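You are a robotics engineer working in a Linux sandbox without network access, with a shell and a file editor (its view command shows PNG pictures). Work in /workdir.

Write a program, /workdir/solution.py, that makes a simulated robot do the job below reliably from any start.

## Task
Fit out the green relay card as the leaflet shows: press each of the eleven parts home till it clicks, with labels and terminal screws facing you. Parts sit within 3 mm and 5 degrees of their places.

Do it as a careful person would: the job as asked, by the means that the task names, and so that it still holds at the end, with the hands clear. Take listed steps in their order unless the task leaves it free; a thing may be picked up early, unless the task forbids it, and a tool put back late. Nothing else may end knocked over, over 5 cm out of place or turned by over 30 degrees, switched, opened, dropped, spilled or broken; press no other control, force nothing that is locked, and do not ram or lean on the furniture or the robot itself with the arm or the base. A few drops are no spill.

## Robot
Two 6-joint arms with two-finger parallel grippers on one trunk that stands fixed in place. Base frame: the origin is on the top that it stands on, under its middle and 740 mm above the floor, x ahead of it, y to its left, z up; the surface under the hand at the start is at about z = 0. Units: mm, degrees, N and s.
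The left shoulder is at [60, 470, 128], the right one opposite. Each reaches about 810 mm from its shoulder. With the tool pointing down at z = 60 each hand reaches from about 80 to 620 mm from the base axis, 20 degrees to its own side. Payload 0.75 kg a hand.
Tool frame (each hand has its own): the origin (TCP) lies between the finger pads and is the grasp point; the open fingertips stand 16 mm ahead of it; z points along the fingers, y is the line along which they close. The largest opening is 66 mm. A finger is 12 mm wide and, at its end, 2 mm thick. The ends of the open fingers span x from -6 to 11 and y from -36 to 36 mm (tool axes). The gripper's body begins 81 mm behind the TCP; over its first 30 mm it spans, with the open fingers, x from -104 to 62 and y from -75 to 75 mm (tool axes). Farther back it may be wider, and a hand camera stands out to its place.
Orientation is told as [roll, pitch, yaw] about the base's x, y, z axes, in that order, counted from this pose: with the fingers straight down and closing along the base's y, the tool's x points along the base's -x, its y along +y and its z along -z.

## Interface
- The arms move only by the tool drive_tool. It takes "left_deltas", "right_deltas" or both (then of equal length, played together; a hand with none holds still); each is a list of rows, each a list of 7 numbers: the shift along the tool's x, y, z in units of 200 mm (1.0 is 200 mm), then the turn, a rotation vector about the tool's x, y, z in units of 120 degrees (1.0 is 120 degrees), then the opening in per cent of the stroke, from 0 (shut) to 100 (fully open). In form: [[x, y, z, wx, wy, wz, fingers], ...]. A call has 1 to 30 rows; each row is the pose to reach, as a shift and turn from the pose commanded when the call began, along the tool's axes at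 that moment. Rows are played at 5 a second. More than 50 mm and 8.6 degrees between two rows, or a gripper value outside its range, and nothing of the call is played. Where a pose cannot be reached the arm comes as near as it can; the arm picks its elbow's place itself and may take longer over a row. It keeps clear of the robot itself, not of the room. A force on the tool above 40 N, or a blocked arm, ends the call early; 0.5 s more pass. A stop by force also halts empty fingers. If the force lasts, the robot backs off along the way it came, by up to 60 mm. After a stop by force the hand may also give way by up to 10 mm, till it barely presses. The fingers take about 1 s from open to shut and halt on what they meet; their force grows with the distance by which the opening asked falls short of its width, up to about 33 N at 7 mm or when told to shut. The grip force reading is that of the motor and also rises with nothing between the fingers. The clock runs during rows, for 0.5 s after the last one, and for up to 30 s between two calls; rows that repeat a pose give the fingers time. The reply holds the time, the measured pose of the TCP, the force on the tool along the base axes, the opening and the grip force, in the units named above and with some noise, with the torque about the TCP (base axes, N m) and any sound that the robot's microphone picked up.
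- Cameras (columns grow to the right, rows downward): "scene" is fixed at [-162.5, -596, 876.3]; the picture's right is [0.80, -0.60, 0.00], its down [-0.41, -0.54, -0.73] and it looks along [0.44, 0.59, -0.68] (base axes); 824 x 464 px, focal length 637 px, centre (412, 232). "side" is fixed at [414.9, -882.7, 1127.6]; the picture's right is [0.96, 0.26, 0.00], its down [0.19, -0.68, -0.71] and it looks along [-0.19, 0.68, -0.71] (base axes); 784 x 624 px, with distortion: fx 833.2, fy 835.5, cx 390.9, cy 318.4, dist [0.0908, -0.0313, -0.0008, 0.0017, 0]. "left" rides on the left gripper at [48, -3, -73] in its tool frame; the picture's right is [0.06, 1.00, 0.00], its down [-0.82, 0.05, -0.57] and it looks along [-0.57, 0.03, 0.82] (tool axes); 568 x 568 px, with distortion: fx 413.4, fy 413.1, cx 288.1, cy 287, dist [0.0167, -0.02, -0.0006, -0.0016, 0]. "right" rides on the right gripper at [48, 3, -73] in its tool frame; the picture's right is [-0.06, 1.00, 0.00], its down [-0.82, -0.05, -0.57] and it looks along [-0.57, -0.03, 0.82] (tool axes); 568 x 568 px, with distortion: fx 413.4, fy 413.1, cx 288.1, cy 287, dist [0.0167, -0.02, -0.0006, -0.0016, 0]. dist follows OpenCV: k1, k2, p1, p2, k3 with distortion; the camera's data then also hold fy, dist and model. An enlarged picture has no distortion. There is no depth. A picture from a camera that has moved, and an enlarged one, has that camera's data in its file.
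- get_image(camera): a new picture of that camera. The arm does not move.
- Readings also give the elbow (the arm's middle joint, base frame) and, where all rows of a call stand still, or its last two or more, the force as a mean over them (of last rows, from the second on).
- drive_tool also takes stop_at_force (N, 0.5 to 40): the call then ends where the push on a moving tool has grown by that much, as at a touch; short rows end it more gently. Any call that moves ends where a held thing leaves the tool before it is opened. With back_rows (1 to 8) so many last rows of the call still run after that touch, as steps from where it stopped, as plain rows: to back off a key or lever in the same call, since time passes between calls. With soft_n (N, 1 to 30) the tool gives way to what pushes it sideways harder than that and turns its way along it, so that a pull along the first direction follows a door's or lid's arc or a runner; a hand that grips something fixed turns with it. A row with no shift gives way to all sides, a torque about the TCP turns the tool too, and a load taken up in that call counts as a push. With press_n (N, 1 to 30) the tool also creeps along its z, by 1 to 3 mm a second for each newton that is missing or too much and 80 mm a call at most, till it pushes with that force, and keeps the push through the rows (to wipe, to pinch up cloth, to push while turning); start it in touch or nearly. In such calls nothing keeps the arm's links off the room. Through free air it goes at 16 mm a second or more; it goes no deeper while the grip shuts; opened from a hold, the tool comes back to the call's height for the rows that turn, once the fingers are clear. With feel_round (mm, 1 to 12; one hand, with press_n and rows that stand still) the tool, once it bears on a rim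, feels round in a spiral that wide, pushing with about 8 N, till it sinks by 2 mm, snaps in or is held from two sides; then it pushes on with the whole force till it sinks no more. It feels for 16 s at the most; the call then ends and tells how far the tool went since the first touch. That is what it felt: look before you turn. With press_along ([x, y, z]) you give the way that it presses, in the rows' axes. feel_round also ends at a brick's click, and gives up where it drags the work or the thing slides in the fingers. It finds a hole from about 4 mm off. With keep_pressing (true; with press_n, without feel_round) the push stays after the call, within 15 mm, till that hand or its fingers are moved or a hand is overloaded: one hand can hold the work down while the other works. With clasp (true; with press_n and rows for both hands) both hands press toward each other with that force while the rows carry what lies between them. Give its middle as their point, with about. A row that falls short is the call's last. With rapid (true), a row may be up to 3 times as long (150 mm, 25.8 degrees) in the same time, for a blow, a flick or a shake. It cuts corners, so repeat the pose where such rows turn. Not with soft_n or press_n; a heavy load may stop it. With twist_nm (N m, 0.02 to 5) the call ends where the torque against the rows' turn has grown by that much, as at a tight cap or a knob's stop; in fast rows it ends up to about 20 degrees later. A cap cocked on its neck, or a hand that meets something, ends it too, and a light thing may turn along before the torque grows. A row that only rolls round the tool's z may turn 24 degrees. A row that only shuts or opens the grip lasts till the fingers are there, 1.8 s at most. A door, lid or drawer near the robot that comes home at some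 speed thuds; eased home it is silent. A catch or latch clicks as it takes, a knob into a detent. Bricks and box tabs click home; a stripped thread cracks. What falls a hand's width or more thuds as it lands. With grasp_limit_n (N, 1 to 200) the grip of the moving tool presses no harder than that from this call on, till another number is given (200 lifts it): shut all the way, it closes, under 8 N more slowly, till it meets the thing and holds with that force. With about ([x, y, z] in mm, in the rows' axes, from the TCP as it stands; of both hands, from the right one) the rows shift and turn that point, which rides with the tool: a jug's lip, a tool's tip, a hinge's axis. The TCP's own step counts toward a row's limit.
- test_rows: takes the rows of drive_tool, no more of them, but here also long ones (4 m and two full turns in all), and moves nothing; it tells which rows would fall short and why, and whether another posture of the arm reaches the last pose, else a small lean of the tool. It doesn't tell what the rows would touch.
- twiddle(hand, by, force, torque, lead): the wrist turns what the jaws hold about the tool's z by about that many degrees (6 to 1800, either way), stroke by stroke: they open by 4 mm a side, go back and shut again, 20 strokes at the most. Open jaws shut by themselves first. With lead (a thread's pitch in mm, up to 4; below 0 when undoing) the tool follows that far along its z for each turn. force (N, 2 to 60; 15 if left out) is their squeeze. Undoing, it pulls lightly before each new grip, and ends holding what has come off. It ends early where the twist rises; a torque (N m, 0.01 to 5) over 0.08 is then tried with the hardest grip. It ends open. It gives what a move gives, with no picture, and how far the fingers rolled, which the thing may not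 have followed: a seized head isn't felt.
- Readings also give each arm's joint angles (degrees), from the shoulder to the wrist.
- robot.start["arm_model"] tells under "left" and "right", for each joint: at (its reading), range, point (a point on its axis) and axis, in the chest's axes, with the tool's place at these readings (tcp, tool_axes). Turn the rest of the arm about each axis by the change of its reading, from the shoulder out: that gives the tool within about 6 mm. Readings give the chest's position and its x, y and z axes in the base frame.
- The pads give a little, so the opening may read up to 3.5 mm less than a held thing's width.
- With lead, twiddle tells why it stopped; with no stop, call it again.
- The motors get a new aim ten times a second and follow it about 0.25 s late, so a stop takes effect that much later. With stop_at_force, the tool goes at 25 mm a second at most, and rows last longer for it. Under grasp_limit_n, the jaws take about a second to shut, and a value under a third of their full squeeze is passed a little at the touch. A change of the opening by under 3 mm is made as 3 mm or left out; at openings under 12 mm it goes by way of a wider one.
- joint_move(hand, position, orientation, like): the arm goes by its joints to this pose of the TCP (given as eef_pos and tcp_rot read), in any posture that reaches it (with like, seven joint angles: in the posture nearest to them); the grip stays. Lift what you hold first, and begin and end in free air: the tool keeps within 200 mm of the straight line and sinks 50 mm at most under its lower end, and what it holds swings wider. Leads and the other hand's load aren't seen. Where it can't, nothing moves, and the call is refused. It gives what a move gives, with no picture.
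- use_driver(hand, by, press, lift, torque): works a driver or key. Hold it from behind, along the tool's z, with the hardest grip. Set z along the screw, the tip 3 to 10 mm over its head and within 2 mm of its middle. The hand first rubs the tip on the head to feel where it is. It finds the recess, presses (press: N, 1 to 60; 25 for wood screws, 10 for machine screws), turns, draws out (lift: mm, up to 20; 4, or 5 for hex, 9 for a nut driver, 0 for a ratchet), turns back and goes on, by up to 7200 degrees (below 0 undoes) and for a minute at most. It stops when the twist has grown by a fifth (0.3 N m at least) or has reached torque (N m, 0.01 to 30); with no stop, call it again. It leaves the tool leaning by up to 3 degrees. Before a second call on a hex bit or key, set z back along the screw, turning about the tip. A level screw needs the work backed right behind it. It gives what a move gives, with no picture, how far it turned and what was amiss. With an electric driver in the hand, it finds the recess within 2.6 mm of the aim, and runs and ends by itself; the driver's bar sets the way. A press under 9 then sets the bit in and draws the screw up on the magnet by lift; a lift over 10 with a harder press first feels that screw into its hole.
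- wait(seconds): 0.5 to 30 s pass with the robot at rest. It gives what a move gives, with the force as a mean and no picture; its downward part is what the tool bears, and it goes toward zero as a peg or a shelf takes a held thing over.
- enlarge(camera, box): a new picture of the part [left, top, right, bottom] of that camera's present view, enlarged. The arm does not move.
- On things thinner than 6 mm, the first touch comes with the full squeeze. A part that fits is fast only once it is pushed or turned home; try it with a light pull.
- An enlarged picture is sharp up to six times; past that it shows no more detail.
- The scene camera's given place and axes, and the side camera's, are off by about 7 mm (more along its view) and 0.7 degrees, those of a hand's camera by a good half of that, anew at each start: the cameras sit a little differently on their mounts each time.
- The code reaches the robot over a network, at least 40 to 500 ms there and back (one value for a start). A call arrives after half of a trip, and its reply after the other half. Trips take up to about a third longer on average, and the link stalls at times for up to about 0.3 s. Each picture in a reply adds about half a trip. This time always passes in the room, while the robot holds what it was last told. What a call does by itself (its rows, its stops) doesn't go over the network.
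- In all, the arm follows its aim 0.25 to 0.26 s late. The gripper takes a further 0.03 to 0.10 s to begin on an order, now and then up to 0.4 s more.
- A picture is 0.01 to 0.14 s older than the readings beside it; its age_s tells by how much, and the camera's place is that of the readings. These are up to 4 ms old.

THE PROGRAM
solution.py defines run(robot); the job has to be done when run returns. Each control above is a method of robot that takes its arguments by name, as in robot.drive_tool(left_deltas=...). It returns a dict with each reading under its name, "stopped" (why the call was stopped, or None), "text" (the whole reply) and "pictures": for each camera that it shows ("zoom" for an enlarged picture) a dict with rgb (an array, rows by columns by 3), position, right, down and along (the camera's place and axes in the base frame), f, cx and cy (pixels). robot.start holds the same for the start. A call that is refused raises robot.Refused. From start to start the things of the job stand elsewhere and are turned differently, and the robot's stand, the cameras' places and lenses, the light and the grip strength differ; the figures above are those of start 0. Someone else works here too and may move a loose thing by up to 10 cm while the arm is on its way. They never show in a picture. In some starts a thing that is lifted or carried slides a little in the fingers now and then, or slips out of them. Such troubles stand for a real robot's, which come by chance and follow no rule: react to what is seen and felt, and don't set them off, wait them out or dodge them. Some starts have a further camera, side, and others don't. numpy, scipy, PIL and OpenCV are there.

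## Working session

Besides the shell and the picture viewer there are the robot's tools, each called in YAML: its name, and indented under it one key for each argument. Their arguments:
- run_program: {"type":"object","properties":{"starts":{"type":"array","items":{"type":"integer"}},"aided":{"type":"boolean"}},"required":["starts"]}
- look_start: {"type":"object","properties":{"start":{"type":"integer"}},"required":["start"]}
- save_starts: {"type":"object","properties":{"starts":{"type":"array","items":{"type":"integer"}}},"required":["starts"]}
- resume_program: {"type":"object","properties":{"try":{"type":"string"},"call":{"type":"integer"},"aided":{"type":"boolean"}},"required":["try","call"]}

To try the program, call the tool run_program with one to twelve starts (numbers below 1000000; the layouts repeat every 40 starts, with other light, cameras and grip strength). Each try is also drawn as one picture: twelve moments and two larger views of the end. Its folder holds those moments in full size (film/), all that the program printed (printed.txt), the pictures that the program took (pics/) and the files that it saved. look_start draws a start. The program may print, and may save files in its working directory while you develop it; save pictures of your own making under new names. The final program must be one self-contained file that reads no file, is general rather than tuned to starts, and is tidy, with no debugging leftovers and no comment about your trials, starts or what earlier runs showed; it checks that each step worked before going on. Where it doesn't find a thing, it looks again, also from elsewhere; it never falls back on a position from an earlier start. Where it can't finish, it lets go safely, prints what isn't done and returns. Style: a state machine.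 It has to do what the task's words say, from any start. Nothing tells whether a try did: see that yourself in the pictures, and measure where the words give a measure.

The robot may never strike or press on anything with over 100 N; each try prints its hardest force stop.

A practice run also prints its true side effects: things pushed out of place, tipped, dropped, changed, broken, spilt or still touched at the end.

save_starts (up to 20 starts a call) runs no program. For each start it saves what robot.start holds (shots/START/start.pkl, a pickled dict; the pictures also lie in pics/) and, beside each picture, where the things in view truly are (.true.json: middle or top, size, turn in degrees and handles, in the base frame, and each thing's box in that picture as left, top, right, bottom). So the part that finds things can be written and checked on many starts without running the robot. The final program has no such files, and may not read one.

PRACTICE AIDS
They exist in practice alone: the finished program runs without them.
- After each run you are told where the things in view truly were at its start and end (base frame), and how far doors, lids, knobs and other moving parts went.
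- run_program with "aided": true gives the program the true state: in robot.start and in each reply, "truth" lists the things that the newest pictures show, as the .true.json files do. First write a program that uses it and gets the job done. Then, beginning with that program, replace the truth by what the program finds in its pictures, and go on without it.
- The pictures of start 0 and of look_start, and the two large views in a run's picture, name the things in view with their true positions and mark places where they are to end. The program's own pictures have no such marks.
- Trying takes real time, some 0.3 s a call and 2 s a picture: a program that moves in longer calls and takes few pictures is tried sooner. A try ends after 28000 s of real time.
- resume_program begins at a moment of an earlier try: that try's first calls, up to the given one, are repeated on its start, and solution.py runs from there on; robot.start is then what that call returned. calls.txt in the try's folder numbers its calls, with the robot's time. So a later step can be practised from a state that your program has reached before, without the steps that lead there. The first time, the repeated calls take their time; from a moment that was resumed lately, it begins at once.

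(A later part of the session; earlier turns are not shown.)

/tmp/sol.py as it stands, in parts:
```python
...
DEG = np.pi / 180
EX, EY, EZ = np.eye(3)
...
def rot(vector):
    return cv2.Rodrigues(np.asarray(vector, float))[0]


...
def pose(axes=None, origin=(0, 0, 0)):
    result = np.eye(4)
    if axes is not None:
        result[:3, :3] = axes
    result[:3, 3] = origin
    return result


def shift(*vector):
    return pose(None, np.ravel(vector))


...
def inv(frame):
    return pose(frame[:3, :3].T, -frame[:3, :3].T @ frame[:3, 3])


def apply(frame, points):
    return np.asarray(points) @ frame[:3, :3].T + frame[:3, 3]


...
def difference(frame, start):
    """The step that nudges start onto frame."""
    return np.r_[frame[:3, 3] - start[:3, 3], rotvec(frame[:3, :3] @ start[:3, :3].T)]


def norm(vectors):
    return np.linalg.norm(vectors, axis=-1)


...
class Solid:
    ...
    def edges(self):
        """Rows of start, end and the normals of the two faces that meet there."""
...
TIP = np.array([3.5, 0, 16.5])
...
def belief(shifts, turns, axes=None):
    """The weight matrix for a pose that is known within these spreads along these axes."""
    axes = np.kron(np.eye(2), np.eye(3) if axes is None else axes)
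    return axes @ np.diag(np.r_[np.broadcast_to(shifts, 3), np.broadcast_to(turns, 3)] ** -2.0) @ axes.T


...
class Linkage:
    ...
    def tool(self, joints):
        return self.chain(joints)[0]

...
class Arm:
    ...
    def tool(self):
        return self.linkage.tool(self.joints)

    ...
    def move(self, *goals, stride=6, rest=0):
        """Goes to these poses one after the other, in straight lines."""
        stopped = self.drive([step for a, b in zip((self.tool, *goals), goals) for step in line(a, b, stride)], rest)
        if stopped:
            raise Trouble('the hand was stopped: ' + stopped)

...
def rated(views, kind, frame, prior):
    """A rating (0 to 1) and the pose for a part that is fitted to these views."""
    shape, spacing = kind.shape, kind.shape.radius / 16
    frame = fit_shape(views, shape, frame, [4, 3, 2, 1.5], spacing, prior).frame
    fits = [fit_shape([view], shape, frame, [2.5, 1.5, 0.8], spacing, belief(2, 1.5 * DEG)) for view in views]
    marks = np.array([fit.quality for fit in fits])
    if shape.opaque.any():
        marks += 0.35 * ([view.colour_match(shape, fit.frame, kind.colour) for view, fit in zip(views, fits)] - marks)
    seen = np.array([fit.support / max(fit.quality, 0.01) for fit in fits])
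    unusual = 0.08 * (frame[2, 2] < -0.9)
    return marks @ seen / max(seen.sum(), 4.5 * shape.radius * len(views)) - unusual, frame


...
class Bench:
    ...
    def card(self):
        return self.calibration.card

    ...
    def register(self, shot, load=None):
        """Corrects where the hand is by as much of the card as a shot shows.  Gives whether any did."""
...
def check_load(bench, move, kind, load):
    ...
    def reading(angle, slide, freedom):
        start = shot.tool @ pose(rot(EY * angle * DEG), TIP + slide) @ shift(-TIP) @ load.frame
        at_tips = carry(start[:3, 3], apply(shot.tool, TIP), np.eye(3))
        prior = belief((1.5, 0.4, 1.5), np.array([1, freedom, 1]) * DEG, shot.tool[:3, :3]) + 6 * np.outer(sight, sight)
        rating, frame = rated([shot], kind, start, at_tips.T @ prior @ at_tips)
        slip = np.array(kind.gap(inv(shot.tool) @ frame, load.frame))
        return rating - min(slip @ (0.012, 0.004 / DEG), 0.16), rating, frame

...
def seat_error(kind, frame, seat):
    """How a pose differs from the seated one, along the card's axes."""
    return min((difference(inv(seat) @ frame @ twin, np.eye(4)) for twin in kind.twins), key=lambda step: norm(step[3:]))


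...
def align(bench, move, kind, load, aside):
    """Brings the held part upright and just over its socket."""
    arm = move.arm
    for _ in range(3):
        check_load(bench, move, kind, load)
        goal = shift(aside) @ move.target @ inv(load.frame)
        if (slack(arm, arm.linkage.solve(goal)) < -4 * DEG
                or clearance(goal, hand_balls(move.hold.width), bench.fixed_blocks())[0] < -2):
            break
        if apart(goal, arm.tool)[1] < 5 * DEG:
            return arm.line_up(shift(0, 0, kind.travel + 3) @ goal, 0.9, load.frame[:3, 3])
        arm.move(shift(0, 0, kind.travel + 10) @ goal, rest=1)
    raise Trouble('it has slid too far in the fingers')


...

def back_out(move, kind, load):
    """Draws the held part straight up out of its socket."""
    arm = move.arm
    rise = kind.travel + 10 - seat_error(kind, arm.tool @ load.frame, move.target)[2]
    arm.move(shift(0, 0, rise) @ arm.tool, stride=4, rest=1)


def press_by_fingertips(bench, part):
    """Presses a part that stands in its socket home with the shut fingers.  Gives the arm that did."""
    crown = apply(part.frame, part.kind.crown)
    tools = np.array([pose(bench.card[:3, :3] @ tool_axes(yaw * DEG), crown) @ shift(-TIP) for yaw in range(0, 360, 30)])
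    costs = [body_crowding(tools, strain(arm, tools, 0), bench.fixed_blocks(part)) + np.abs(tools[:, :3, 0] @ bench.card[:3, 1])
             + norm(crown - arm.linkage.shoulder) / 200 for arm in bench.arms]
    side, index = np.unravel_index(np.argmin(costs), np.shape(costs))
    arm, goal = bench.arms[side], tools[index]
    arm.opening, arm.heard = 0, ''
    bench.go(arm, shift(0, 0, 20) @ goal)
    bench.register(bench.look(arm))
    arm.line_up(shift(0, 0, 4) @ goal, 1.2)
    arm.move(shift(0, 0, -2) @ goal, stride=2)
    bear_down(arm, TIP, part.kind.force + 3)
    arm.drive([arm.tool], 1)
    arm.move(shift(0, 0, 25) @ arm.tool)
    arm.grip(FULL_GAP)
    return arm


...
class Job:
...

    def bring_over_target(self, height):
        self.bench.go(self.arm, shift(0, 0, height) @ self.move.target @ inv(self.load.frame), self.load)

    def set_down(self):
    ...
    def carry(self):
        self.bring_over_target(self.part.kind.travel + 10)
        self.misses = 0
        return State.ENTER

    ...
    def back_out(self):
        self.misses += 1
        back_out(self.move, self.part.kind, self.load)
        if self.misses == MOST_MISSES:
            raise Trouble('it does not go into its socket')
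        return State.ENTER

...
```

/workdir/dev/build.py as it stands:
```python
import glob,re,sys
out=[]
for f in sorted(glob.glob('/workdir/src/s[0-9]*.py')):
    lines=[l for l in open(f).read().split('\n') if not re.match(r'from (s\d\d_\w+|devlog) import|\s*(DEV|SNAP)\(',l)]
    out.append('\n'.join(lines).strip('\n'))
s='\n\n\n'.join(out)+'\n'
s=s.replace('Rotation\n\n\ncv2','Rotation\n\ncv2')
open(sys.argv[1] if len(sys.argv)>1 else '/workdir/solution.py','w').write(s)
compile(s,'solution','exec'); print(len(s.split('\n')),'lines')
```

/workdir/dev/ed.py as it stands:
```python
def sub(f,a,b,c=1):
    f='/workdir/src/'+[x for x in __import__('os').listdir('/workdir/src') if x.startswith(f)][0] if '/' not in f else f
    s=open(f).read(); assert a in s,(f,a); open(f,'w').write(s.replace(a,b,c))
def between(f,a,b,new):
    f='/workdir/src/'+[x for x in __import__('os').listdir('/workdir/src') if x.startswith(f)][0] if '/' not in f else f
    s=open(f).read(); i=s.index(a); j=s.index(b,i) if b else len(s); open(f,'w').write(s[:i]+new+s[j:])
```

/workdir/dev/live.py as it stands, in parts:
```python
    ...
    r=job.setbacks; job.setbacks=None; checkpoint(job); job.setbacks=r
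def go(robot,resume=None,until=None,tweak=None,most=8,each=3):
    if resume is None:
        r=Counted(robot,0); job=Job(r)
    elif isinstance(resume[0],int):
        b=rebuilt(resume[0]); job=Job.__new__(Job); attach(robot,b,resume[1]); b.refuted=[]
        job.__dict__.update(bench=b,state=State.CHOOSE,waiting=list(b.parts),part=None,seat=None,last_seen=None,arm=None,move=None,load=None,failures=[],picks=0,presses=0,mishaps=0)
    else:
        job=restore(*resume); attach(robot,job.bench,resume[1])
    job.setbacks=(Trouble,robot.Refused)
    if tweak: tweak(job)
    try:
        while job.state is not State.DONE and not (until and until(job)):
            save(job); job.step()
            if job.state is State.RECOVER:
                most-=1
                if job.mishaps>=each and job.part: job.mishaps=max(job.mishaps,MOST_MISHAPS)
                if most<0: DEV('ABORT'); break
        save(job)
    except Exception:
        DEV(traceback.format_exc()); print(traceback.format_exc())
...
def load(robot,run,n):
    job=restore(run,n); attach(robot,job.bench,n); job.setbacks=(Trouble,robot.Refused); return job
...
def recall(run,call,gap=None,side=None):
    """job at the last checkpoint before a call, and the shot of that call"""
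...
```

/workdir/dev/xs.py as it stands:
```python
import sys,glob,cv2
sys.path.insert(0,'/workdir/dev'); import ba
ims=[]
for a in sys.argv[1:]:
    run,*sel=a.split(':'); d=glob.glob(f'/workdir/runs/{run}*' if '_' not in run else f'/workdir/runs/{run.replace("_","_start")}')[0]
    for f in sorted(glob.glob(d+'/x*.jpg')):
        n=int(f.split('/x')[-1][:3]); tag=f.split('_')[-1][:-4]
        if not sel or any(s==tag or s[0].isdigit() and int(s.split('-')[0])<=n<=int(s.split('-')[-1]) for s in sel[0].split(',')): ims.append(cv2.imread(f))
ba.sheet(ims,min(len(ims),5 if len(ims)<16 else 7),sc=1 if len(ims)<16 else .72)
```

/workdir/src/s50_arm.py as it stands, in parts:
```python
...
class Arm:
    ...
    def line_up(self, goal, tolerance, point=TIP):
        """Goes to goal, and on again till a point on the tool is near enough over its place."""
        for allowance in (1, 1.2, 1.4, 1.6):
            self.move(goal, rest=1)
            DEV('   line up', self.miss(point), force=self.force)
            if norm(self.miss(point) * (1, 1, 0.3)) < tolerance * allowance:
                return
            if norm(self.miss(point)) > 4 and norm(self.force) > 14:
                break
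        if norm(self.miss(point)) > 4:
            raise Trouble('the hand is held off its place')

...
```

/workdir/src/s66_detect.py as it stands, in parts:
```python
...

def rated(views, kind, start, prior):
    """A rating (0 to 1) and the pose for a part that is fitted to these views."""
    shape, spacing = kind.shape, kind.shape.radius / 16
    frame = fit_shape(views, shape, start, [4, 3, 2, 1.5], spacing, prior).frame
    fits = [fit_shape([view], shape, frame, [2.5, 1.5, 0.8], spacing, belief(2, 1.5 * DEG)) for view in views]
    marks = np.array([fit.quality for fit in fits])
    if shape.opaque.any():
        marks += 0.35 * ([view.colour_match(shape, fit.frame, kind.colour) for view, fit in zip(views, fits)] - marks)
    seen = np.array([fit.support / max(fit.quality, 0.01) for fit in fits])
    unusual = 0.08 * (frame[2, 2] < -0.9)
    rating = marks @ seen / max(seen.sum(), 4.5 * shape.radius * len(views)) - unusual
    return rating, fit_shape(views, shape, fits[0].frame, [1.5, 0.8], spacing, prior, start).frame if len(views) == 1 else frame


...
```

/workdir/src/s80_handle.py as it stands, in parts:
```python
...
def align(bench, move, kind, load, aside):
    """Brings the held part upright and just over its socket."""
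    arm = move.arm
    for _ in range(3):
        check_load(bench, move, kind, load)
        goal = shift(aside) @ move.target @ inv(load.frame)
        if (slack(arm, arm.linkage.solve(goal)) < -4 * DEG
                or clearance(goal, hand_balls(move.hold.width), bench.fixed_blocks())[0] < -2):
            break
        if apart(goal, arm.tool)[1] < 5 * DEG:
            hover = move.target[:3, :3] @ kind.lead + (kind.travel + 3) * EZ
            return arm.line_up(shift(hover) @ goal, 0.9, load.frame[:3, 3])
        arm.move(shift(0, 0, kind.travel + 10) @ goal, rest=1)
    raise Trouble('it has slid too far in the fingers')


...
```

```bash
cd /workdir/dev; cat > _e.py <<'E'
from ed import *
sub('s66',"def rated(views, kind, start, prior):\n    \"\"\"A rating (0 to 1) and the pose for a part that is fitted to these views.\"\"\"",
"def rated(views, kind, start, prior, showing=4.5):\n    \"\"\"A rating (0 to 1) and the pose for a part fitted to views that should show so many radii of its edges.\"\"\"")
sub('s66',"4.5 * shape.radius * len(views))","showing * shape.radius * len(views))")
sub('s80',"at_tips.T @ prior @ at_tips)","at_tips.T @ prior @ at_tips, 2.8)")
sub('s50','''        for allowance in (1, 1.2, 1.4, 1.6):
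            self.move(goal, rest=1)
''','''        for allowance in (1, 1.2, 1.4, 1.6):
            far = norm((apply(goal, point) - apply(self.tool, point))[:2]) > 8
            self.move(*[shift(0, 0, 6) @ goal] * int(far), goal, rest=1)
''')
sub('s80',"        arm.move(shift(0, 0, kind.travel + 10) @ goal, rest=1)\n","        arm.move(shift(bench.card[:3, :3] @ kind.stage + (kind.travel + 10) * EZ) @ goal, rest=1)\n")
sub('s80',"hover = move.target[:3, :3] @ kind.lead","hover = bench.card[:3, :3] @ kind.lead")
between('s80','def back_out','def press_by_fingertips','''def back_out(bench, move, kind, load):
    """Draws the held part straight up out of its socket, and takes it to where it shows."""
    arm = move.arm
    above = shift(0, 0, kind.travel + 10 - seat_error(kind, arm.tool @ load.frame, move.target)[2]) @ arm.tool
    arm.move(above, shift(bench.card[:3, :3] @ kind.stage) @ above, stride=4, rest=1)


''')
sub('s90',"back_out(self.move,","back_out(self.bench, self.move,")
sub('s90',"""    def bring_over_target(self, height):
        self.bench.go(self.arm, shift(0, 0, height) @ self.move.target @ inv(self.load.frame), self.load)
""","""    def bring_over_target(self, height, beside=0):
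        self.bench.go(self.arm, shift(height * EZ + beside) @ self.move.target @ inv(self.load.frame), self.load)
""")
sub('s90',"self.bring_over_target(self.part.kind.travel + 10)","self.bring_over_target(self.part.kind.travel + 10, self.seat[:3, :3] @ self.part.kind.stage)")
sub('/workdir/dev/live.py',"most=8,each=3","most=12,each=5")
E
python _e.py; python - <<'E'
from live import *
devlog.ON[0]=False
for c in (104,):
  job,s=recall('029_start15',c); job.bench.register(s,job.load)
  k=job.part.kind; st=s.tool@job.load.frame
  for a in (0,-6,6,-15,15,30):
    st=s.tool@pose(rot(EY*a*DEG),TIP)@shift(-TIP)@shift(3,0,-4)@job.load.frame
    r,f=rated([s],k,st,belief((1.5,.4,1.5),np.array([1,8,1])*DEG,s.tool[:3,:3]),2.8); print(c,a,round(r,2),difference(inv(s.tool)@f,job.load.frame)*U)
E
python build.py /tmp/sol.py && cp /tmp/sol.py /workdir/dev/sol_built.py
```

```text
104 0 0.61 [ 3.05  0.07 -4.27  0.11  3.73  0.09]
104 -6 0.67 [ 2.58  0.07 -4.73  0.1   1.72  0.1 ]
104 6 0.67 [ 4.49  0.11 -3.6   0.16  8.9   0.14]
104 -15 0.49 [ 0.91  0.06 -5.95  0.05 -5.29  0.01]
104 15 0.58 [ 6.39  0.13 -2.64  0.19 15.49  0.18]
104 30 0.47 [10.3   0.17 -1.77  0.24 27.1   0.23]
2440 lines
```

run_program:
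  starts: [41,48,59,66,70,74,56,55]

```text
start 41: the program ran to its end; ended at 960 s after 514 calls; force stops 0; side effects: none; picture: runs/030_start41/film.png
truly, at the start (base frame, mm): plug-in relay middle [94.0, 122.0, 21.0], turned -151.0 degrees; plug-in relay middle [506.0, 343.0, 21.0], turned 137.0 degrees; plug-in relay middle [385.0, 85.0, 21.0], turned 112.0 degrees; timer module middle [170.0, 350.0, 24.0], turned -11.0 degrees; processor module middle [151.0, 246.0, 11.0], turned 71.0 degrees; orange terminal block middle [353.0, -188.0, 12.0], turned 48.0 degrees; green terminal block middle [414.0, -4.0, 8.0], turned 122.0 degrees; grey terminal block middle [304.0, -209.0, 12.0], turned 82.0 degrees; red fuse middle [271.0, -74.0, 4.0], turned -176.0 degrees; beige fuse middle [358.0, -66.0, 3.0], turned 14.0 degrees; fuse cover middle [425.0, -213.0, 16.0], turned -122.0 degrees; parts holder middle [310.0, -135.0, 7.0], turned -90.0 degrees; leaflet middle [541.0, 70.0, 133.0], turned -90.0 degrees; scrap tray middle [280.0, -365.0, 15.0], turned -90.0 degrees; clogged element middle [390.0, -440.0, 18.0], turned 90.0 degrees
truly, at the end (base frame, mm): plug-in relay middle [310.0, 157.0, 41.0], turned -90.0 degrees; plug-in relay middle [310.0, -17.0, 41.0], turned -90.0 degrees; plug-in relay middle [310.0, 99.0, 41.0], turned -90.0 degrees; timer module middle [310.0, 41.0, 44.0], turned -90.0 degrees; processor module middle [252.0, 15.0, 27.0], turned -90.0 degrees; orange terminal block middle [189.0, 155.0, 31.0], turned -90.0 degrees; green terminal block middle [189.0, 90.0, 31.0], turned -90.0 degrees; grey terminal block middle [189.0, 5.0, 31.0], turned -90.0 degrees; red fuse middle [252.0, 145.0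, 31.0], turned -91.0 degrees; beige fuse middle [252.0, 119.0, 31.0], turned 90.0 degrees; fuse cover middle [252.0, 132.0, 32.0], turned -90.0 degrees; clogged element middle [390.0, -440.0, 18.0], turned 90.0 degrees; scrap tray middle [280.0, -365.0, 15.0], turned -90.0 degrees; leaflet middle [541.0, -560.0, 133.0], turned -90.0 degrees; parts holder middle [310.0, -135.0, 7.0], turned -90.0 degrees
beige fuse: it no longer lies as it did
beige fuse: it is not where it was thought to be
orange terminal block: it does not go into its socket
All eleven parts are home.

start 48: the program ran to its end; ended at 716 s after 398 calls; force stops 0; side effects: none; picture: runs/030_start48/film.png
truly, at the start (base frame, mm): plug-in relay middle [244.0, 485.0, 21.0], turned 52.0 degrees; plug-in relay middle [343.0, 304.0, 21.0], turned 123.0 degrees; plug-in relay middle [203.0, 335.0, 21.0], turned 142.0 degrees; timer module middle [339.0, 371.0, 24.0], turned 164.0 degrees; processor module middle [340.0, 468.0, 11.0], turned 54.0 degrees; orange terminal block middle [126.0, -88.0, 12.0], turned -180.0 degrees; green terminal block middle [407.0, 85.0, 14.0], turned -164.0 degrees; grey terminal block middle [436.0, 230.0, 12.0], turned -21.0 degrees; red fuse middle [246.0, -21.0, 3.0], turned -103.0 degrees; beige fuse middle [445.0, 29.0, 3.0], turned -102.0 degrees; fuse cover middle [174.0, -37.0, 16.0], turned 108.0 degrees; clogged element middle [440.0, -390.0, 18.0], turned 90.0 degrees; leaflet middle [591.0, -510.0, 133.0], turned -90.0 degrees; scrap tray middle [330.0, -315.0, 15.0], turned -90.0 degrees; leaflet middle [584.0, 99.0, 133.0], turned -93.0 degrees; parts holder middle [360.0, -85.0, 7.0], turned -90.0 degrees
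truly, at the end (base frame, mm): plug-in relay middle [360.0, 207.0, 41.0], turned -90.0 degrees; plug-in relay middle [360.0, 149.0, 41.0], turned -90.0 degrees; plug-in relay middle [360.0, 33.0, 41.0], turned -90.0 degrees; timer module middle [360.0, 91.0, 44.0], turned -90.0 degrees; processor module middle [302.0, 65.0, 27.0], turned -90.0 degrees; orange terminal block middle [239.0, 205.0, 31.0], turned -90.0 degrees; green terminal block middle [239.0, 140.0, 31.0], turned -90.0 degrees; grey terminal block middle [239.0, 55.0, 31.0], turned -90.0 degrees; red fuse middle [302.0, 195.0, 32.0], turned 90.0 degrees; beige fuse middle [302.0, 168.0, 31.0], turned 90.0 degrees; fuse cover middle [302.0, 182.0, 32.0], turned 90.0 degrees; scrap tray middle [330.0, -315.0, 15.0], turned -90.0 degrees; clogged element middle [440.0, -390.0, 18.0], turned 90.0 degrees; leaflet middle [591.0, -510.0, 133.0], turned -90.0 degrees
red fuse: it no longer lies as it did
red fuse: it is not where it was thought to be
All eleven parts are home.

start 59: the program ran to its end; ended at 1137 s after 666 calls; force stops 0; side effects: none; picture: runs/030_start59/film.png
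truly, at the start (base frame, mm): plug-in relay middle [380.0, 150.0, 21.0], turned -38.0 degrees; plug-in relay middle [195.0, 361.0, 21.0], turned -92.0 degrees; plug-in relay middle [313.0, 365.0, 21.0], turned -178.0 degrees; timer module middle [250.0, 321.0, 24.0], turned 51.0 degrees; processor module middle [310.0, 432.0, 11.0], turned 10.0 degrees; orange terminal block middle [150.0, -77.0, 8.0], turned 134.0 degrees; green terminal block middle [428.0, -194.0, 8.0], turned -106.0 degrees; grey terminal block middle [405.0, -253.0, 12.0], turned 153.0 degrees; red fuse middle [283.0, -161.0, 3.0], turned -114.0 degrees; beige fuse middle [319.0, -67.0, 9.0], turned -27.0 degrees; fuse cover middle [270.0, -244.0, 16.0], turned 26.0 degrees; parts holder middle [301.0, -102.0, 7.0], turned -87.0 degrees; leaflet middle [526.0, 146.0, 133.0], turned -87.0 degrees; scrap tray middle [280.0, -365.0, 15.0], turned -90.0 degrees; clogged element middle [390.0, -440.0, 18.0], turned 90.0 degrees
truly, at the end (base frame, mm): plug-in relay middle [310.0, 99.0, 41.0], turned -89.0 degrees; plug-in relay middle [310.0, 157.0, 41.0], turned -90.0 degrees; plug-in relay middle [310.0, -17.0, 41.0], turned -90.0 degrees; timer module middle [310.0, 41.0, 44.0], turned -90.0 degrees; processor module middle [252.0, 15.0, 27.0], turned -90.0 degrees; orange terminal block middle [189.0, 155.0, 31.0], turned -90.0 degrees; green terminal block middle [189.0, 90.0, 31.0], turned -90.0 degrees; grey terminal block middle [189.0, 5.0, 31.0], turned -90.0 degrees; red fuse middle [252.0, 145.0, 31.0], turned 90.0 degrees; beige fuse middle [89.0, 155.0, 10.0], turned 86.0 degrees; fuse cover middle [252.0, 132.0, 32.0], turned -90.0 degrees; clogged element middle [390.0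, -440.0, 18.0], turned 90.0 degrees; scrap tray middle [280.0, -365.0, 15.0], turned -90.0 degrees; leaflet middle [541.0, -560.0, 133.0], turned -90.0 degrees; leaflet middle [526.0, 146.0, 133.0], turned -87.0 degrees; parts holder middle [301.0, -102.0, 7.0], turned -87.0 degrees
red fuse: it does not go into its socket
beige fuse: the fingers did not get down beside it
beige fuse: it has slid too far in the fingers
beige fuse: the hand was stopped on its way: stopped in row 5 (left hand): the held thing left the tool; the commanded pose is now the measured one
beige fuse: it has slid too far in the fingers
beige fuse: it has slid too far in the fingers
green terminal block: the hand may not go where it would take it
Not fitted: beige fuse

start 66: the program ran to its end; ended at 865 s after 509 calls; force stops 0; side effects: none; picture: runs/030_start66/film.png
truly, at the start (base frame, mm): plug-in relay middle [368.0, 91.0, 21.0], turned -33.0 degrees; plug-in relay middle [212.0, 299.0, 21.0], turned -84.0 degrees; plug-in relay middle [157.0, 262.0, 21.0], turned 61.0 degrees; timer module middle [336.0, 252.0, 24.0], turned 34.0 degrees; processor module middle [282.0, 407.0, 11.0], turned 4.0 degrees; orange terminal block middle [463.0, -223.0, 12.0], turned -150.0 degrees; green terminal block middle [243.0, -68.0, 12.0], turned -165.0 degrees; grey terminal block middle [315.0, -206.0, 12.0], turned 34.0 degrees; red fuse middle [207.0, -249.0, 3.0], turned -4.0 degrees; beige fuse middle [69.0, -76.0, 3.0], turned -47.0 degrees; fuse cover middle [391.0, -47.0, 16.0], turned -18.0 degrees; leaflet middle [544.0, 135.0, 133.0], turned -90.0 degrees; parts holder middle [310.0, -135.0, 7.0], turned -90.0 degrees; scrap tray middle [280.0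, -365.0, 15.0], turned -90.0 degrees
truly, at the end (base frame, mm): plug-in relay middle [310.0, -17.0, 41.0], turned -90.0 degrees; plug-in relay middle [310.0, 157.0, 41.0], turned -90.0 degrees; plug-in relay middle [310.0, 99.0, 41.0], turned -90.0 degrees; timer module middle [310.0, 41.0, 44.0], turned -90.0 degrees; processor module middle [252.0, 15.0, 27.0], turned -90.0 degrees; orange terminal block middle [189.0, 155.0, 31.0], turned -90.0 degrees; green terminal block middle [189.0, 90.0, 31.0], turned -90.0 degrees; grey terminal block middle [189.0, 5.0, 31.0], turned -90.0 degrees; red fuse middle [252.0, 145.0, 31.0], turned 91.0 degrees; beige fuse middle [252.0, 119.0, 31.0], turned 91.0 degrees; fuse cover middle [252.0, 132.0, 32.0], turned 90.0 degrees; clogged element middle [390.0, -440.0, 18.0], turned 90.0 degrees; scrap tray middle [280.0, -365.0, 15.0], turned -90.0 degrees; leaflet middle [541.0, -560.0, 133.0], turned -90.0 degrees; parts holder middle [310.0, -135.0, 7.0], turned -90.0 degrees; leaflet middle [544.0, 135.0, 133.0], turned -90.0 degrees
beige fuse: the hand was stopped: stopped in row 13 (right hand): the held thing left the tool; the commanded pose is now the measured one
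grey terminal block: it does not go into its socket
orange terminal block: it has slid too far in the fingers
All eleven parts are home.

start 70: the program ran to its end; ended at 1243 s after 674 calls; force stops 0; side effects: none; picture: runs/030_start70/film.png
truly, at the start (base frame, mm): plug-in relay middle [254.0, 399.0, 21.0], turned 115.0 degrees; plug-in relay middle [394.0, 92.0, 21.0], turned -165.0 degrees; plug-in relay middle [389.0, 11.0, 21.0], turned 59.0 degrees; timer module middle [101.0, 308.0, 24.0], turned 63.0 degrees; processor module middle [271.0, 258.0, 11.0], turned -158.0 degrees; orange terminal block middle [133.0, -113.0, 12.0], turned 138.0 degrees; green terminal block middle [135.0, -13.0, 8.0], turned -44.0 degrees; grey terminal block middle [81.0, -197.0, 12.0], turned 1.0 degrees; red fuse middle [254.0, -76.0, 7.0], turned 89.0 degrees; beige fuse middle [147.0, -144.0, 10.0], turned -83.0 degrees; fuse cover middle [114.0, -53.0, 16.0], turned -153.0 degrees; parts holder middle [310.0, -135.0, 7.0], turned -90.0 degrees; leaflet middle [546.0, 74.0, 133.0], turned -89.0 degrees; scrap tray middle [280.0, -365.0, 15.0], turned -90.0 degrees; clogged element middle [390.0, -440.0, 18.0], turned 90.0 degrees
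truly, at the end (base frame, mm): plug-in relay middle [310.0, 157.0, 41.0], turned -90.0 degrees; plug-in relay middle [310.0, 99.0, 41.0], turned -90.0 degrees; plug-in relay middle [310.0, -17.0, 41.0], turned -90.0 degrees; timer module middle [310.0, 41.0, 44.0], turned -90.0 degrees; processor module middle [252.0, 15.0, 27.0], turned -90.0 degrees; orange terminal block middle [189.0, 155.0, 31.0], turned -90.0 degrees; green terminal block middle [189.0, 90.0, 31.0], turned -90.0 degrees; grey terminal block middle [189.0, 5.0, 31.0], turned -90.0 degrees; red fuse middle [252.0, 145.0, 31.0], turned 90.0 degrees; beige fuse middle [112.0, 154.0, 10.0], turned 117.0 degrees; fuse cover middle [252.0, 132.0, 32.0], turned 90.0 degrees; clogged element middle [390.0, -440.0, 18.0], turned 90.0 degrees; scrap tray middle [280.0, -365.0, 15.0], turned -90.0 degrees; leaflet middle [541.0, -560.0, 133.0], turned -90.0 degrees; parts holder middle [310.0, -135.0, 7.0], turned -90.0 degrees
red fuse: it has slid too far in the fingers
red fuse: it has slid too far in the fingers
red fuse: it has slid too far in the fingers
beige fuse: it has slid too far in the fingers
beige fuse: it has slid too far in the fingers
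beige fuse: it has slid too far in the fingers
beige fuse: it no longer lies as it did
beige fuse: it has slid too far in the fingers
orange terminal block: it is not where it was thought to be
orange terminal block: it no longer lies as it did
orange terminal block: it is not where it was thought to be
Not fitted: beige fuse

start 74: the program ran to its end; ended at 1216 s after 623 calls; force stops 0; side effects: none; picture: runs/030_start74/film.png
truly, at the start (base frame, mm): plug-in relay middle [106.0, 136.0, 21.0], turned -67.0 degrees; plug-in relay middle [368.0, 35.0, 21.0], turned 147.0 degrees; plug-in relay middle [260.0, 404.0, 21.0], turned -8.0 degrees; timer module middle [256.0, 328.0, 24.0], turned -43.0 degrees; processor module middle [353.0, 309.0, 11.0], turned -93.0 degrees; orange terminal block middle [413.0, -253.0, 12.0], turned 46.0 degrees; green terminal block middle [337.0, -278.0, 8.0], turned -139.0 degrees; grey terminal block middle [120.0, -112.0, 12.0], turned 64.0 degrees; red fuse middle [338.0, -134.0, 12.0], turned -167.0 degrees; beige fuse middle [355.0, 158.0, 10.0], turned -167.0 degrees; fuse cover middle [262.0, -261.0, 16.0], turned 7.0 degrees; parts holder middle [319.0, -132.0, 7.0], turned -77.0 degrees; leaflet middle [541.0, 111.0, 133.0], turned -89.0 degrees; scrap tray middle [280.0, -365.0, 15.0], turned -90.0 degrees; clogged element middle [390.0, -440.0, 18.0], turned 90.0 degrees
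truly, at the end (base frame, mm): plug-in relay middle [310.0, 157.0, 41.0], turned -90.0 degrees; plug-in relay middle [310.0, -17.0, 41.0], turned -90.0 degrees; plug-in relay middle [310.0, 99.0, 41.0], turned -90.0 degrees; timer module middle [310.0, 41.0, 44.0], turned -90.0 degrees; processor module middle [252.0, 15.0, 27.0], turned -90.0 degrees; orange terminal block middle [189.0, 155.0, 31.0], turned -90.0 degrees; green terminal block middle [189.0, 90.0, 31.0], turned -90.0 degrees; grey terminal block middle [140.0, -122.0, 8.0], turned 64.0 degrees; red fuse middle [252.0, 145.0, 31.0], turned -88.0 degrees; beige fuse middle [100.0, 243.0, 10.0], turned 72.0 degrees; fuse cover middle [252.0, 132.0, 32.0], turned 90.0 degrees; clogged element middle [390.0, -440.0, 18.0], turned 90.0 degrees; scrap tray middle [280.0, -365.0, 15.0], turned -90.0 degrees; leaflet middle [541.0, -560.0, 133.0], turned -90.0 degrees; parts holder middle [319.0, -134.0, 7.0], turned -78.0 degrees
processor module: it is not where it was thought to be
beige fuse: it has slid too far in the fingers
beige fuse: it has slid too far in the fingers
beige fuse: it has slid too far in the fingers
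beige fuse: it has slid too far in the fingers
beige fuse: it no longer lies as it did
grey terminal block: it is not where it was thought to be
grey terminal block: it is not where it was thought to be
grey terminal block: it is not where it was thought to be
grey terminal block: it is not where it was thought to be
grey terminal block: it no longer lies as it did
Not fitted: beige fuse, grey terminal block

start 56: the program ran to its end; ended at 694 s after 401 calls; force stops 0; side effects: none; picture: runs/030_start56/film.png
truly, at the start (base frame, mm): plug-in relay middle [197.0, 392.0, 21.0], turned 145.0 degrees; plug-in relay middle [127.0, 166.0, 21.0], turned 46.0 degrees; plug-in relay middle [405.0, 40.0, 21.0], turned -68.0 degrees; timer module middle [316.0, 256.0, 24.0], turned -37.0 degrees; processor module middle [271.0, 373.0, 11.0], turned -89.0 degrees; orange terminal block middle [325.0, -67.0, 12.0], turned 87.0 degrees; green terminal block middle [100.0, -104.0, 8.0], turned 130.0 degrees; grey terminal block middle [366.0, -7.0, 8.0], turned -83.0 degrees; red fuse middle [358.0, -79.0, 3.0], turned -176.0 degrees; beige fuse middle [172.0, -115.0, 3.0], turned 56.0 degrees; fuse cover middle [170.0, -257.0, 16.0], turned -118.0 degrees; parts holder middle [310.0, -135.0, 7.0], turned -90.0 degrees; leaflet middle [547.0, 93.0, 133.0], turned -89.0 degrees; scrap tray middle [280.0, -365.0, 15.0], turned -90.0 degrees; clogged element middle [390.0, -440.0, 18.0], turned 90.0 degrees
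truly, at the end (base frame, mm): plug-in relay middle [197.0, 392.0, 21.0], turned 145.0 degrees; plug-in relay middle [127.0, 166.0, 21.0], turned 46.0 degrees; plug-in relay middle [405.0, 40.0, 21.0], turned -68.0 degrees; timer module middle [316.0, 256.0, 24.0], turned -37.0 degrees; processor module middle [252.0, 15.0, 27.0], turned -90.0 degrees; orange terminal block middle [325.0, -67.0, 12.0], turned 87.0 degrees; green terminal block middle [100.0, -104.0, 8.0], turned 130.0 degrees; grey terminal block middle [366.0, -7.0, 8.0], turned -83.0 degrees; red fuse middle [187.0, 243.0, 10.0], turned -65.0 degrees; beige fuse middle [253.0, 40.0, 19.0], turned 93.0 degrees; fuse cover middle [170.0, -257.0, 16.0], turned -118.0 degrees; clogged element middle [390.0, -440.0, 18.0], turned 90.0 degrees; scrap tray middle [280.0, -365.0, 15.0], turned -90.0 degrees; leaflet middle [541.0, -560.0, 133.0], turned -90.0 degrees; parts holder middle [310.0, -135.0, 7.0], turned -90.0 degrees; leaflet middle [547.0, 93.0, 133.0], turned -89.0 degrees
processor module: the hand was stopped on its way: stopped in row 7 (left hand): the held thing left the tool; the commanded pose is now the measured one
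processor module: the fingers did not get hold of it
processor module: it is not where it was thought to be
red fuse: the hand was stopped: stopped in row 3 (right hand): the held thing left the tool; the commanded pose is now the measured one
red fuse: it does not go into its socket
red fuse: it does not go into its socket
red fuse: it has slid too far in the fingers
red fuse: it no longer lies as it did
beige fuse: it no longer lies as it did
beige fuse: it is not where it was thought to be
beige fuse: the hand was stopped: stopped in row 3 (right hand): the held thing left the tool; the commanded pose is now the measured one
beige fuse: the fingers did not get hold of it
beige fuse: it is not where it was thought to be

start 55: the program ran to its end; ended at 790 s after 441 calls; force stops 0; side effects: none; picture: runs/030_start55/film.png
truly, at the start (base frame, mm): plug-in relay middle [376.0, 300.0, 21.0], turned 121.0 degrees; plug-in relay middle [86.0, 348.0, 21.0], turned 75.0 degrees; plug-in relay middle [372.0, 96.0, 21.0], turned 32.0 degrees; timer module middle [128.0, 138.0, 24.0], turned -89.0 degrees; processor module middle [384.0, 180.0, 11.0], turned 134.0 degrees; orange terminal block middle [121.0, -123.0, 12.0], turned -109.0 degrees; green terminal block middle [413.0, 56.0, 8.0], turned 137.0 degrees; grey terminal block middle [328.0, -216.0, 12.0], turned -157.0 degrees; red fuse middle [216.0, -194.0, 3.0], turned -161.0 degrees; beige fuse middle [434.0, -212.0, 3.0], turned 130.0 degrees; fuse cover middle [419.0, -293.0, 16.0], turned -138.0 degrees; clogged element middle [390.0, -440.0, 18.0], turned 90.0 degrees; leaflet middle [541.0, -560.0, 133.0], turned -90.0 degrees; leaflet middle [541.0, 70.0, 133.0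], turned -90.0 degrees; scrap tray middle [280.0, -365.0, 15.0], turned -90.0 degrees; parts holder middle [310.0, -135.0, 7.0], turned -90.0 degrees
truly, at the end (base frame, mm): plug-in relay middle [310.0, -17.0, 41.0], turned -90.0 degrees; plug-in relay middle [310.0, 157.0, 41.0], turned -90.0 degrees; plug-in relay middle [310.0, 99.0, 41.0], turned -90.0 degrees; timer module middle [310.0, 41.0, 44.0], turned -90.0 degrees; processor module middle [252.0, 15.0, 27.0], turned -90.0 degrees; orange terminal block middle [189.0, 155.0, 31.0], turned -90.0 degrees; green terminal block middle [189.0, 90.0, 31.0], turned -91.0 degrees; grey terminal block middle [189.0, 5.0, 31.0], turned -90.0 degrees; red fuse middle [252.0, 145.0, 31.0], turned 90.0 degrees; beige fuse middle [252.0, 119.0, 31.0], turned 89.0 degrees; fuse cover middle [252.0, 132.0, 32.0], turned -90.0 degrees; clogged element middle [390.0, -440.0, 18.0], turned 90.0 degrees; scrap tray middle [280.0, -365.0, 15.0], turned -90.0 degrees; leaflet middle [541.0, -560.0, 133.0], turned -90.0 degrees; parts holder middle [310.0, -135.0, 7.0], turned -90.0 degrees
relay: it is not where it was thought to be
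All eleven parts are home.
```

```bash
cd /workdir; cat > dev/pl.sh <<'E'
#!/bin/bash
# log of one part: run, part regex
for d in /workdir/runs/$1*; do echo "=== $d"; awk -v p="$2" '/== /{f=($0~p)} f' $d/log.txt | grep -v -E "== |register|lifted|spotted|pressed|snap [0-9]+ (inspect|pregrasp|seat)" | sed -E 's/^ *[0-9]+ //; s/stopped=None//; s/ +/ /g; s/force=/F/; s/moved=.*//; s/width=.*//; s/further=//; s/\.([0-9])[0-9]\b/.\1/g; s/terminal block/t/' | awk '/snap [0-9]+ held/{printf " {%s}",$3;next} {printf "\n%s",$0}' | cut -c1-${3:-125}; echo; done
E
bash dev/pl.sh 030_start74 "beige fuse" | head -60; bash dev/pl.sh 030_start70 "red fuse" | head -40
```

```text
=== /workdir/runs/030_start74

#161 inspect beige fuse [0.8 0.5 0.5 0.3] [351.3 171.3 8.6 | -13.8 120.1 -121.0] 
#161 move left 4.1 False [0.0 -22.5 13.7 | -69.3 69.3 69.3] 9.6 [100.1 215.8 9.1 | -75.5 -55.3 56.7]
#166 pregrasp 0.7 [-0.3 0.3 -0.9 | -0.2 0.4 0.1]
#168 line up [0.1 -0.1 -0.2] F[-0.4 -0.1 1.0]
#169 down [-0.0 -0.8 -0.1] 0 F[1.1 -1.3 2.1]
#170 shut 3.7 33.1 [-0.7 -0.4 0.4] 
#174 in hand 0.6 29 first=0.6 slip=[-1.3 0.3 -0.9 | -0.5 1.3 -0.2] gap=3.7 {15}
#175 set down [0.1 -0.1 -0.5] F[-0.1 0.2 0.1]
#181 inspect beige fuse [0.7 0.5 0.5 0.3] [101.3 216.8 8.3 | -75.9 -56.1 57.7] 
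#181 move left 2.8 True [0.0 -11.8 24.7 | -104.1 -104.1 -37.9] 18.6 [251.2 120.8 21.3 | -0.0 0.0 90.7]
#185 pregrasp 0.7 [0.6 -0.1 -1.2 | 0.2 -0.3 -0.2]
#187 line up [0.7 -0.0 0.2] F[-0.7 0.0 1.4]
#188 down [0.8 0.0 -0.2] 0 F[-0.3 -0.4 1.7]
#189 shut 3.7 33.2 [1.0 0.5 0.1] 
#193 in hand 0.6 29 first=0.3 slip=[-3.7 0.2 -10.7 | -0.3 -43.0 0.1] gap=3.7 {18}
#193 TROUBLE it has slid too far in the fingers
#196 set down [-0.9 0.6 -4.8] F[-4.8 5.6 24.9]
#202 inspect beige fuse [0.8 0.7 0.5 0.4] [185.5 256.1 8.6 | -40.1 -101.8 101.8] 
#202 move left 3.3 False [0.0 -16.5 15.3 | -69.3 69.3 69.3] 18.6 [344.7 246.9 9.1 | -88.0 11.4 -11.7]
#205 pregrasp 0.7 [0.2 0.4 -1.1 | 0.2 0.1 -0.0]
#207 line up [0.2 0.4 0.3] F[-0.2 -0.2 2.1]
#208 down [0.4 -0.0 -0.3] 0 F[-1.0 0.2 1.7]
#209 shut 3.7 33.0 [0.3 -0.8 0.1] 
#214 in hand 0.5 29 first=0.5 slip=[-1.2 0.1 -0.5 | 0.4 -0.3 0.2] gap=3.7 {21}
#215 set down [-0.2 -0.6 -0.4] F[-0.3 -0.1 2.6]
#221 inspect beige fuse [0.7 0.5 0.5 0.4] [345.3 247.6 8.6 | -88.9 11.9 -11.6] 
#221 move left 2.7 True [0.0 -11.8 24.7 | -104.1 -104.1 -37.9] 18.6 [251.2 120.8 21.3 | -0.0 0.0 90.7]
#225 pregrasp 0.7 [0.3 -0.5 -1.4 | -0.2 -0.3 0.8]
#227 line up [0.1 -0.9 -0.1] F[-0.2 1.3 1.3]
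#228 down [-0.2 -0.9 0.6] 0 F[0.6 -0.4 2.1]
#229 shut 3.7 32.9 [-0.7 -0.5 1.4] 
#233 in hand 0.6 29 first=0.2 slip=[-4.2 0.2 -10.5 | -0.3 -43.1 -0.1] gap=3.7 {24}
#233 TROUBLE it has slid too far in the fingers
#236 set down [-0.3 0.4 -4.6] F[-3.8 4.0 24.2]
#242 inspect beige fuse [0.8 0.7 0.5 0.4] [182.9 254.1 8.6 | -39.7 -102.1 102.2] 
#245 inspect beige fuse [0.8 0.6 0.5 0.4] [183.0 254.3 8.4 | -39.6 -102.4 102.4] 
#245 move left 3.3 False [0.0 -16.9 11.3 | -76.6 -76.6 -64.3] 18.6 [432.4 368.8 9.1 | -87.6 -15.1 15.5]
#248 pregrasp 0.8 [-0.1 -0.1 -0.3 | 0.4 -0.4 0.8]
#250 line up [-0.0 0.5 -0.0] F[0.1 -0.6 1.4]
#251 down [0.3 0.5 0.2] 0 F[0.1 -0.2 0.9]
#252 shut 3.7 33.5 [-0.9 -0.0 0.8] 
#256 in hand 0.7 29 first=0.6 slip=[0.7 0.2 -0.3 | -0.3 -0.4 -0.8] gap=3.7 {28}
#257 set down [-0.1 0.2 -0.7] F[0.3 0.9 2.4]
#263 inspect beige fuse [0.8 0.6 0.5 0.4] [432.4 369.1 8.5 | -88.6 -15.5 15.1] 
#263 move left 2.7 True [0.0 -11.8 24.7 | -104.1 -104.1 -37.9] 18.6 [251.2 120.8 21.3 | -0.0 0.0 90.7]
#266 pregrasp 0.7 [0.1 -0.4 -1.3 | 0.0 -0.3 0.2]
#268 line up [0.3 -1.0 0.6] F[0.4 0.9 1.8]
#269 down [0.3 -1.0 0.7] 0 F[0.7 -0.6 1.8]
#270 shut 3.7 32.9 [0.3 -0.8 0.8] 
#274 in hand 0.6 29 first=0.3 slip=[-3.5 0.2 -10.3 | -0.3 -43.3 -0.0] gap=3.7 {31}
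#274 TROUBLE it has slid too far in the fingers
#277 set down [-0.5 0.1 -5.0] F[-3.9 2.7 20.0]
#283 inspect beige fuse [0.9 0.6 0.6 0.4] [302.1 259.8 9.0 | -41.9 -100.4 100.3] 
#283 move left 3.3 True [0.0 -12.7 23.5 | -100.8 -100.8 -41.8] 18.6 [251.2 120.8 21.3 | -0.0 0.0 90.7]
#286 pregrasp 0.7 [0.8 0.7 -1.4 | 0.2 -0.1 0.4]
#288 line up [0.2 1.2 0.7] F[-0.7 -1.7 1.2]
#289 line up [0.2 0.3 0.1] F[-0.6 2.1 -0.1]
#290 down [0.3 0.6 0.1] 0 F[0.1 -0.1 1.8]
=== /workdir/runs/030_start70

#86 inspect red fuse [0.5 0.5 0.4 0.3] [243.8 -71.1 8.3 | 36.2 91.9 3.4] 
#89 inspect red fuse [0.6 0.5 0.5 0.4] [254.0 -69.9 -0.8 | 35.8 87.5 3.8] 
#92 inspect red fuse [0.7 0.5 0.5 0.4] [244.2 -71.7 8.8 | -123.5 48.8 -117.5] 
#92 move left 9.0 False [10.3 -12.6 9.7 | -86.0 -31.3 31.3] 33.3 [360.2 293.6 9.1 | -62.7 -76.2 78.2]
#97 pregrasp 0.9 [-0.9 0.6 -1.0 | -0.1 0.5 -0.0]
#99 line up [0.4 -0.0 -0.4] F[1.2 -0.3 1.8]
#100 down [-0.8 0.6 -1.5] 0 F[0.9 -1.2 1.6]
#101 shut 17.8 32.9 [-1.0 0.7 -0.2] 
#106 in hand 0.8 4 first=0.8 slip=[0.8 0.3 0.0 | -0.3 1.3 0.9] gap=17.8 {9}
#107 set down [-0.1 0.4 -0.3] F[1.0 0.8 2.1]
#113 inspect red fuse [0.7 0.6 0.5 0.4] [359.3 294.2 8.7 | -64.9 -74.9 75.6] 
#113 move left 2.7 True [0.0 -11.8 24.7 | -104.1 -104.1 -37.9] 18.6 [249.2 146.5 21.3 | -0.0 0.0 -89.6]
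#116 pregrasp 0.7 [1.8 0.3 0.3 | -0.4 -0.4 0.7]
#118 line up [0.2 1.0 0.6] F[-0.9 -0.2 1.9]
#119 down [-0.6 1.6 -0.8] 0 F[0.1 -0.1 1.1]
#120 shut 3.8 32.0 [-0.6 1.5 -0.5] 
#125 in hand 0.7 29 first=0.3 slip=[-2.1 0.2 -8.9 | -0.3 -42.7 -0.1] gap=3.8 {12}
#125 TROUBLE it has slid too far in the fingers
#128 set down [0.4 0.6 -4.1] F[1.1 3.6 17.9]
#134 inspect red fuse [0.7 0.6 0.5 0.3] [90.2 127.6 6.4 | -62.2 78.0 -79.2] 
#137 inspect red fuse [0.6 0.5 0.5 0.4] [91.9 126.2 9.3 | -65.2 75.2 -74.9] 
#137 move left 3.9 True [0.0 -12.7 23.5 | -100.8 -100.8 -41.8] 18.6 [249.2 146.5 21.3 | -0.0 0.0 -89.6]
#140 pregrasp 0.6 [-0.5 2.0 -0.6 | 0.0 -0.2 -4.8]
#142 line up [-0.6 -0.6 1.3] F[-1.4 3.0 0.8]
#143 down [-0.7 1.7 1.1] 0 F[1.0 -1.2 0.4]
#144 shut 3.8 32.0 [-0.3 1.8 1.1] 
#148 in hand 0.7 29 first=0.3 slip=[0.1 0.1 -11.7 | -0.4 -48.5 0.0] gap=3.8 {16}
#148 TROUBLE it has slid too far in the fingers
#151 set down [-0.0 1.4 -5.6] F[-2.1 3.8 19.1]
#157 inspect red fuse [0.6 0.5 0.5 0.4] [88.5 127.4 6.7 | -62.2 77.9 -79.0] 
#157 move left 3.1 False [0.0 -16.5 15.3 | -69.3 69.3 69.3] 18.6 [448.0 365.4 9.1 | -88.5 2.3 -2.3]
#160 pregrasp 0.7 [3.2 -1.1 -0.6 | -0.4 0.3 -0.7]
#162 line up [-0.1 -1.0 -1.6] F[-0.6 1.0 1.4]
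#163 down [0.0 0.1 -1.8] 0 F[0.2 -0.7 1.9]
#164 shut 3.9 32.0 [0.2 -0.0 -0.8] 
#168 in hand 0.6 29 first=0.6 slip=[-0.4 0.2 -0.4 | 0.2 0.5 0.4] gap=3.8 {19}
#169 set down [0.2 -1.1 0.2] F[0.0 0.1 0.9]
#175 inspect red fuse [0.8 0.6 0.5 0.5] [449.0 366.9 8.4 | -90.0 2.1 -2.2] 
```

```bash
cd /workdir; python dev/xs.py 030_74:13-24 030_70:10-12
```

```text
(no output)
```

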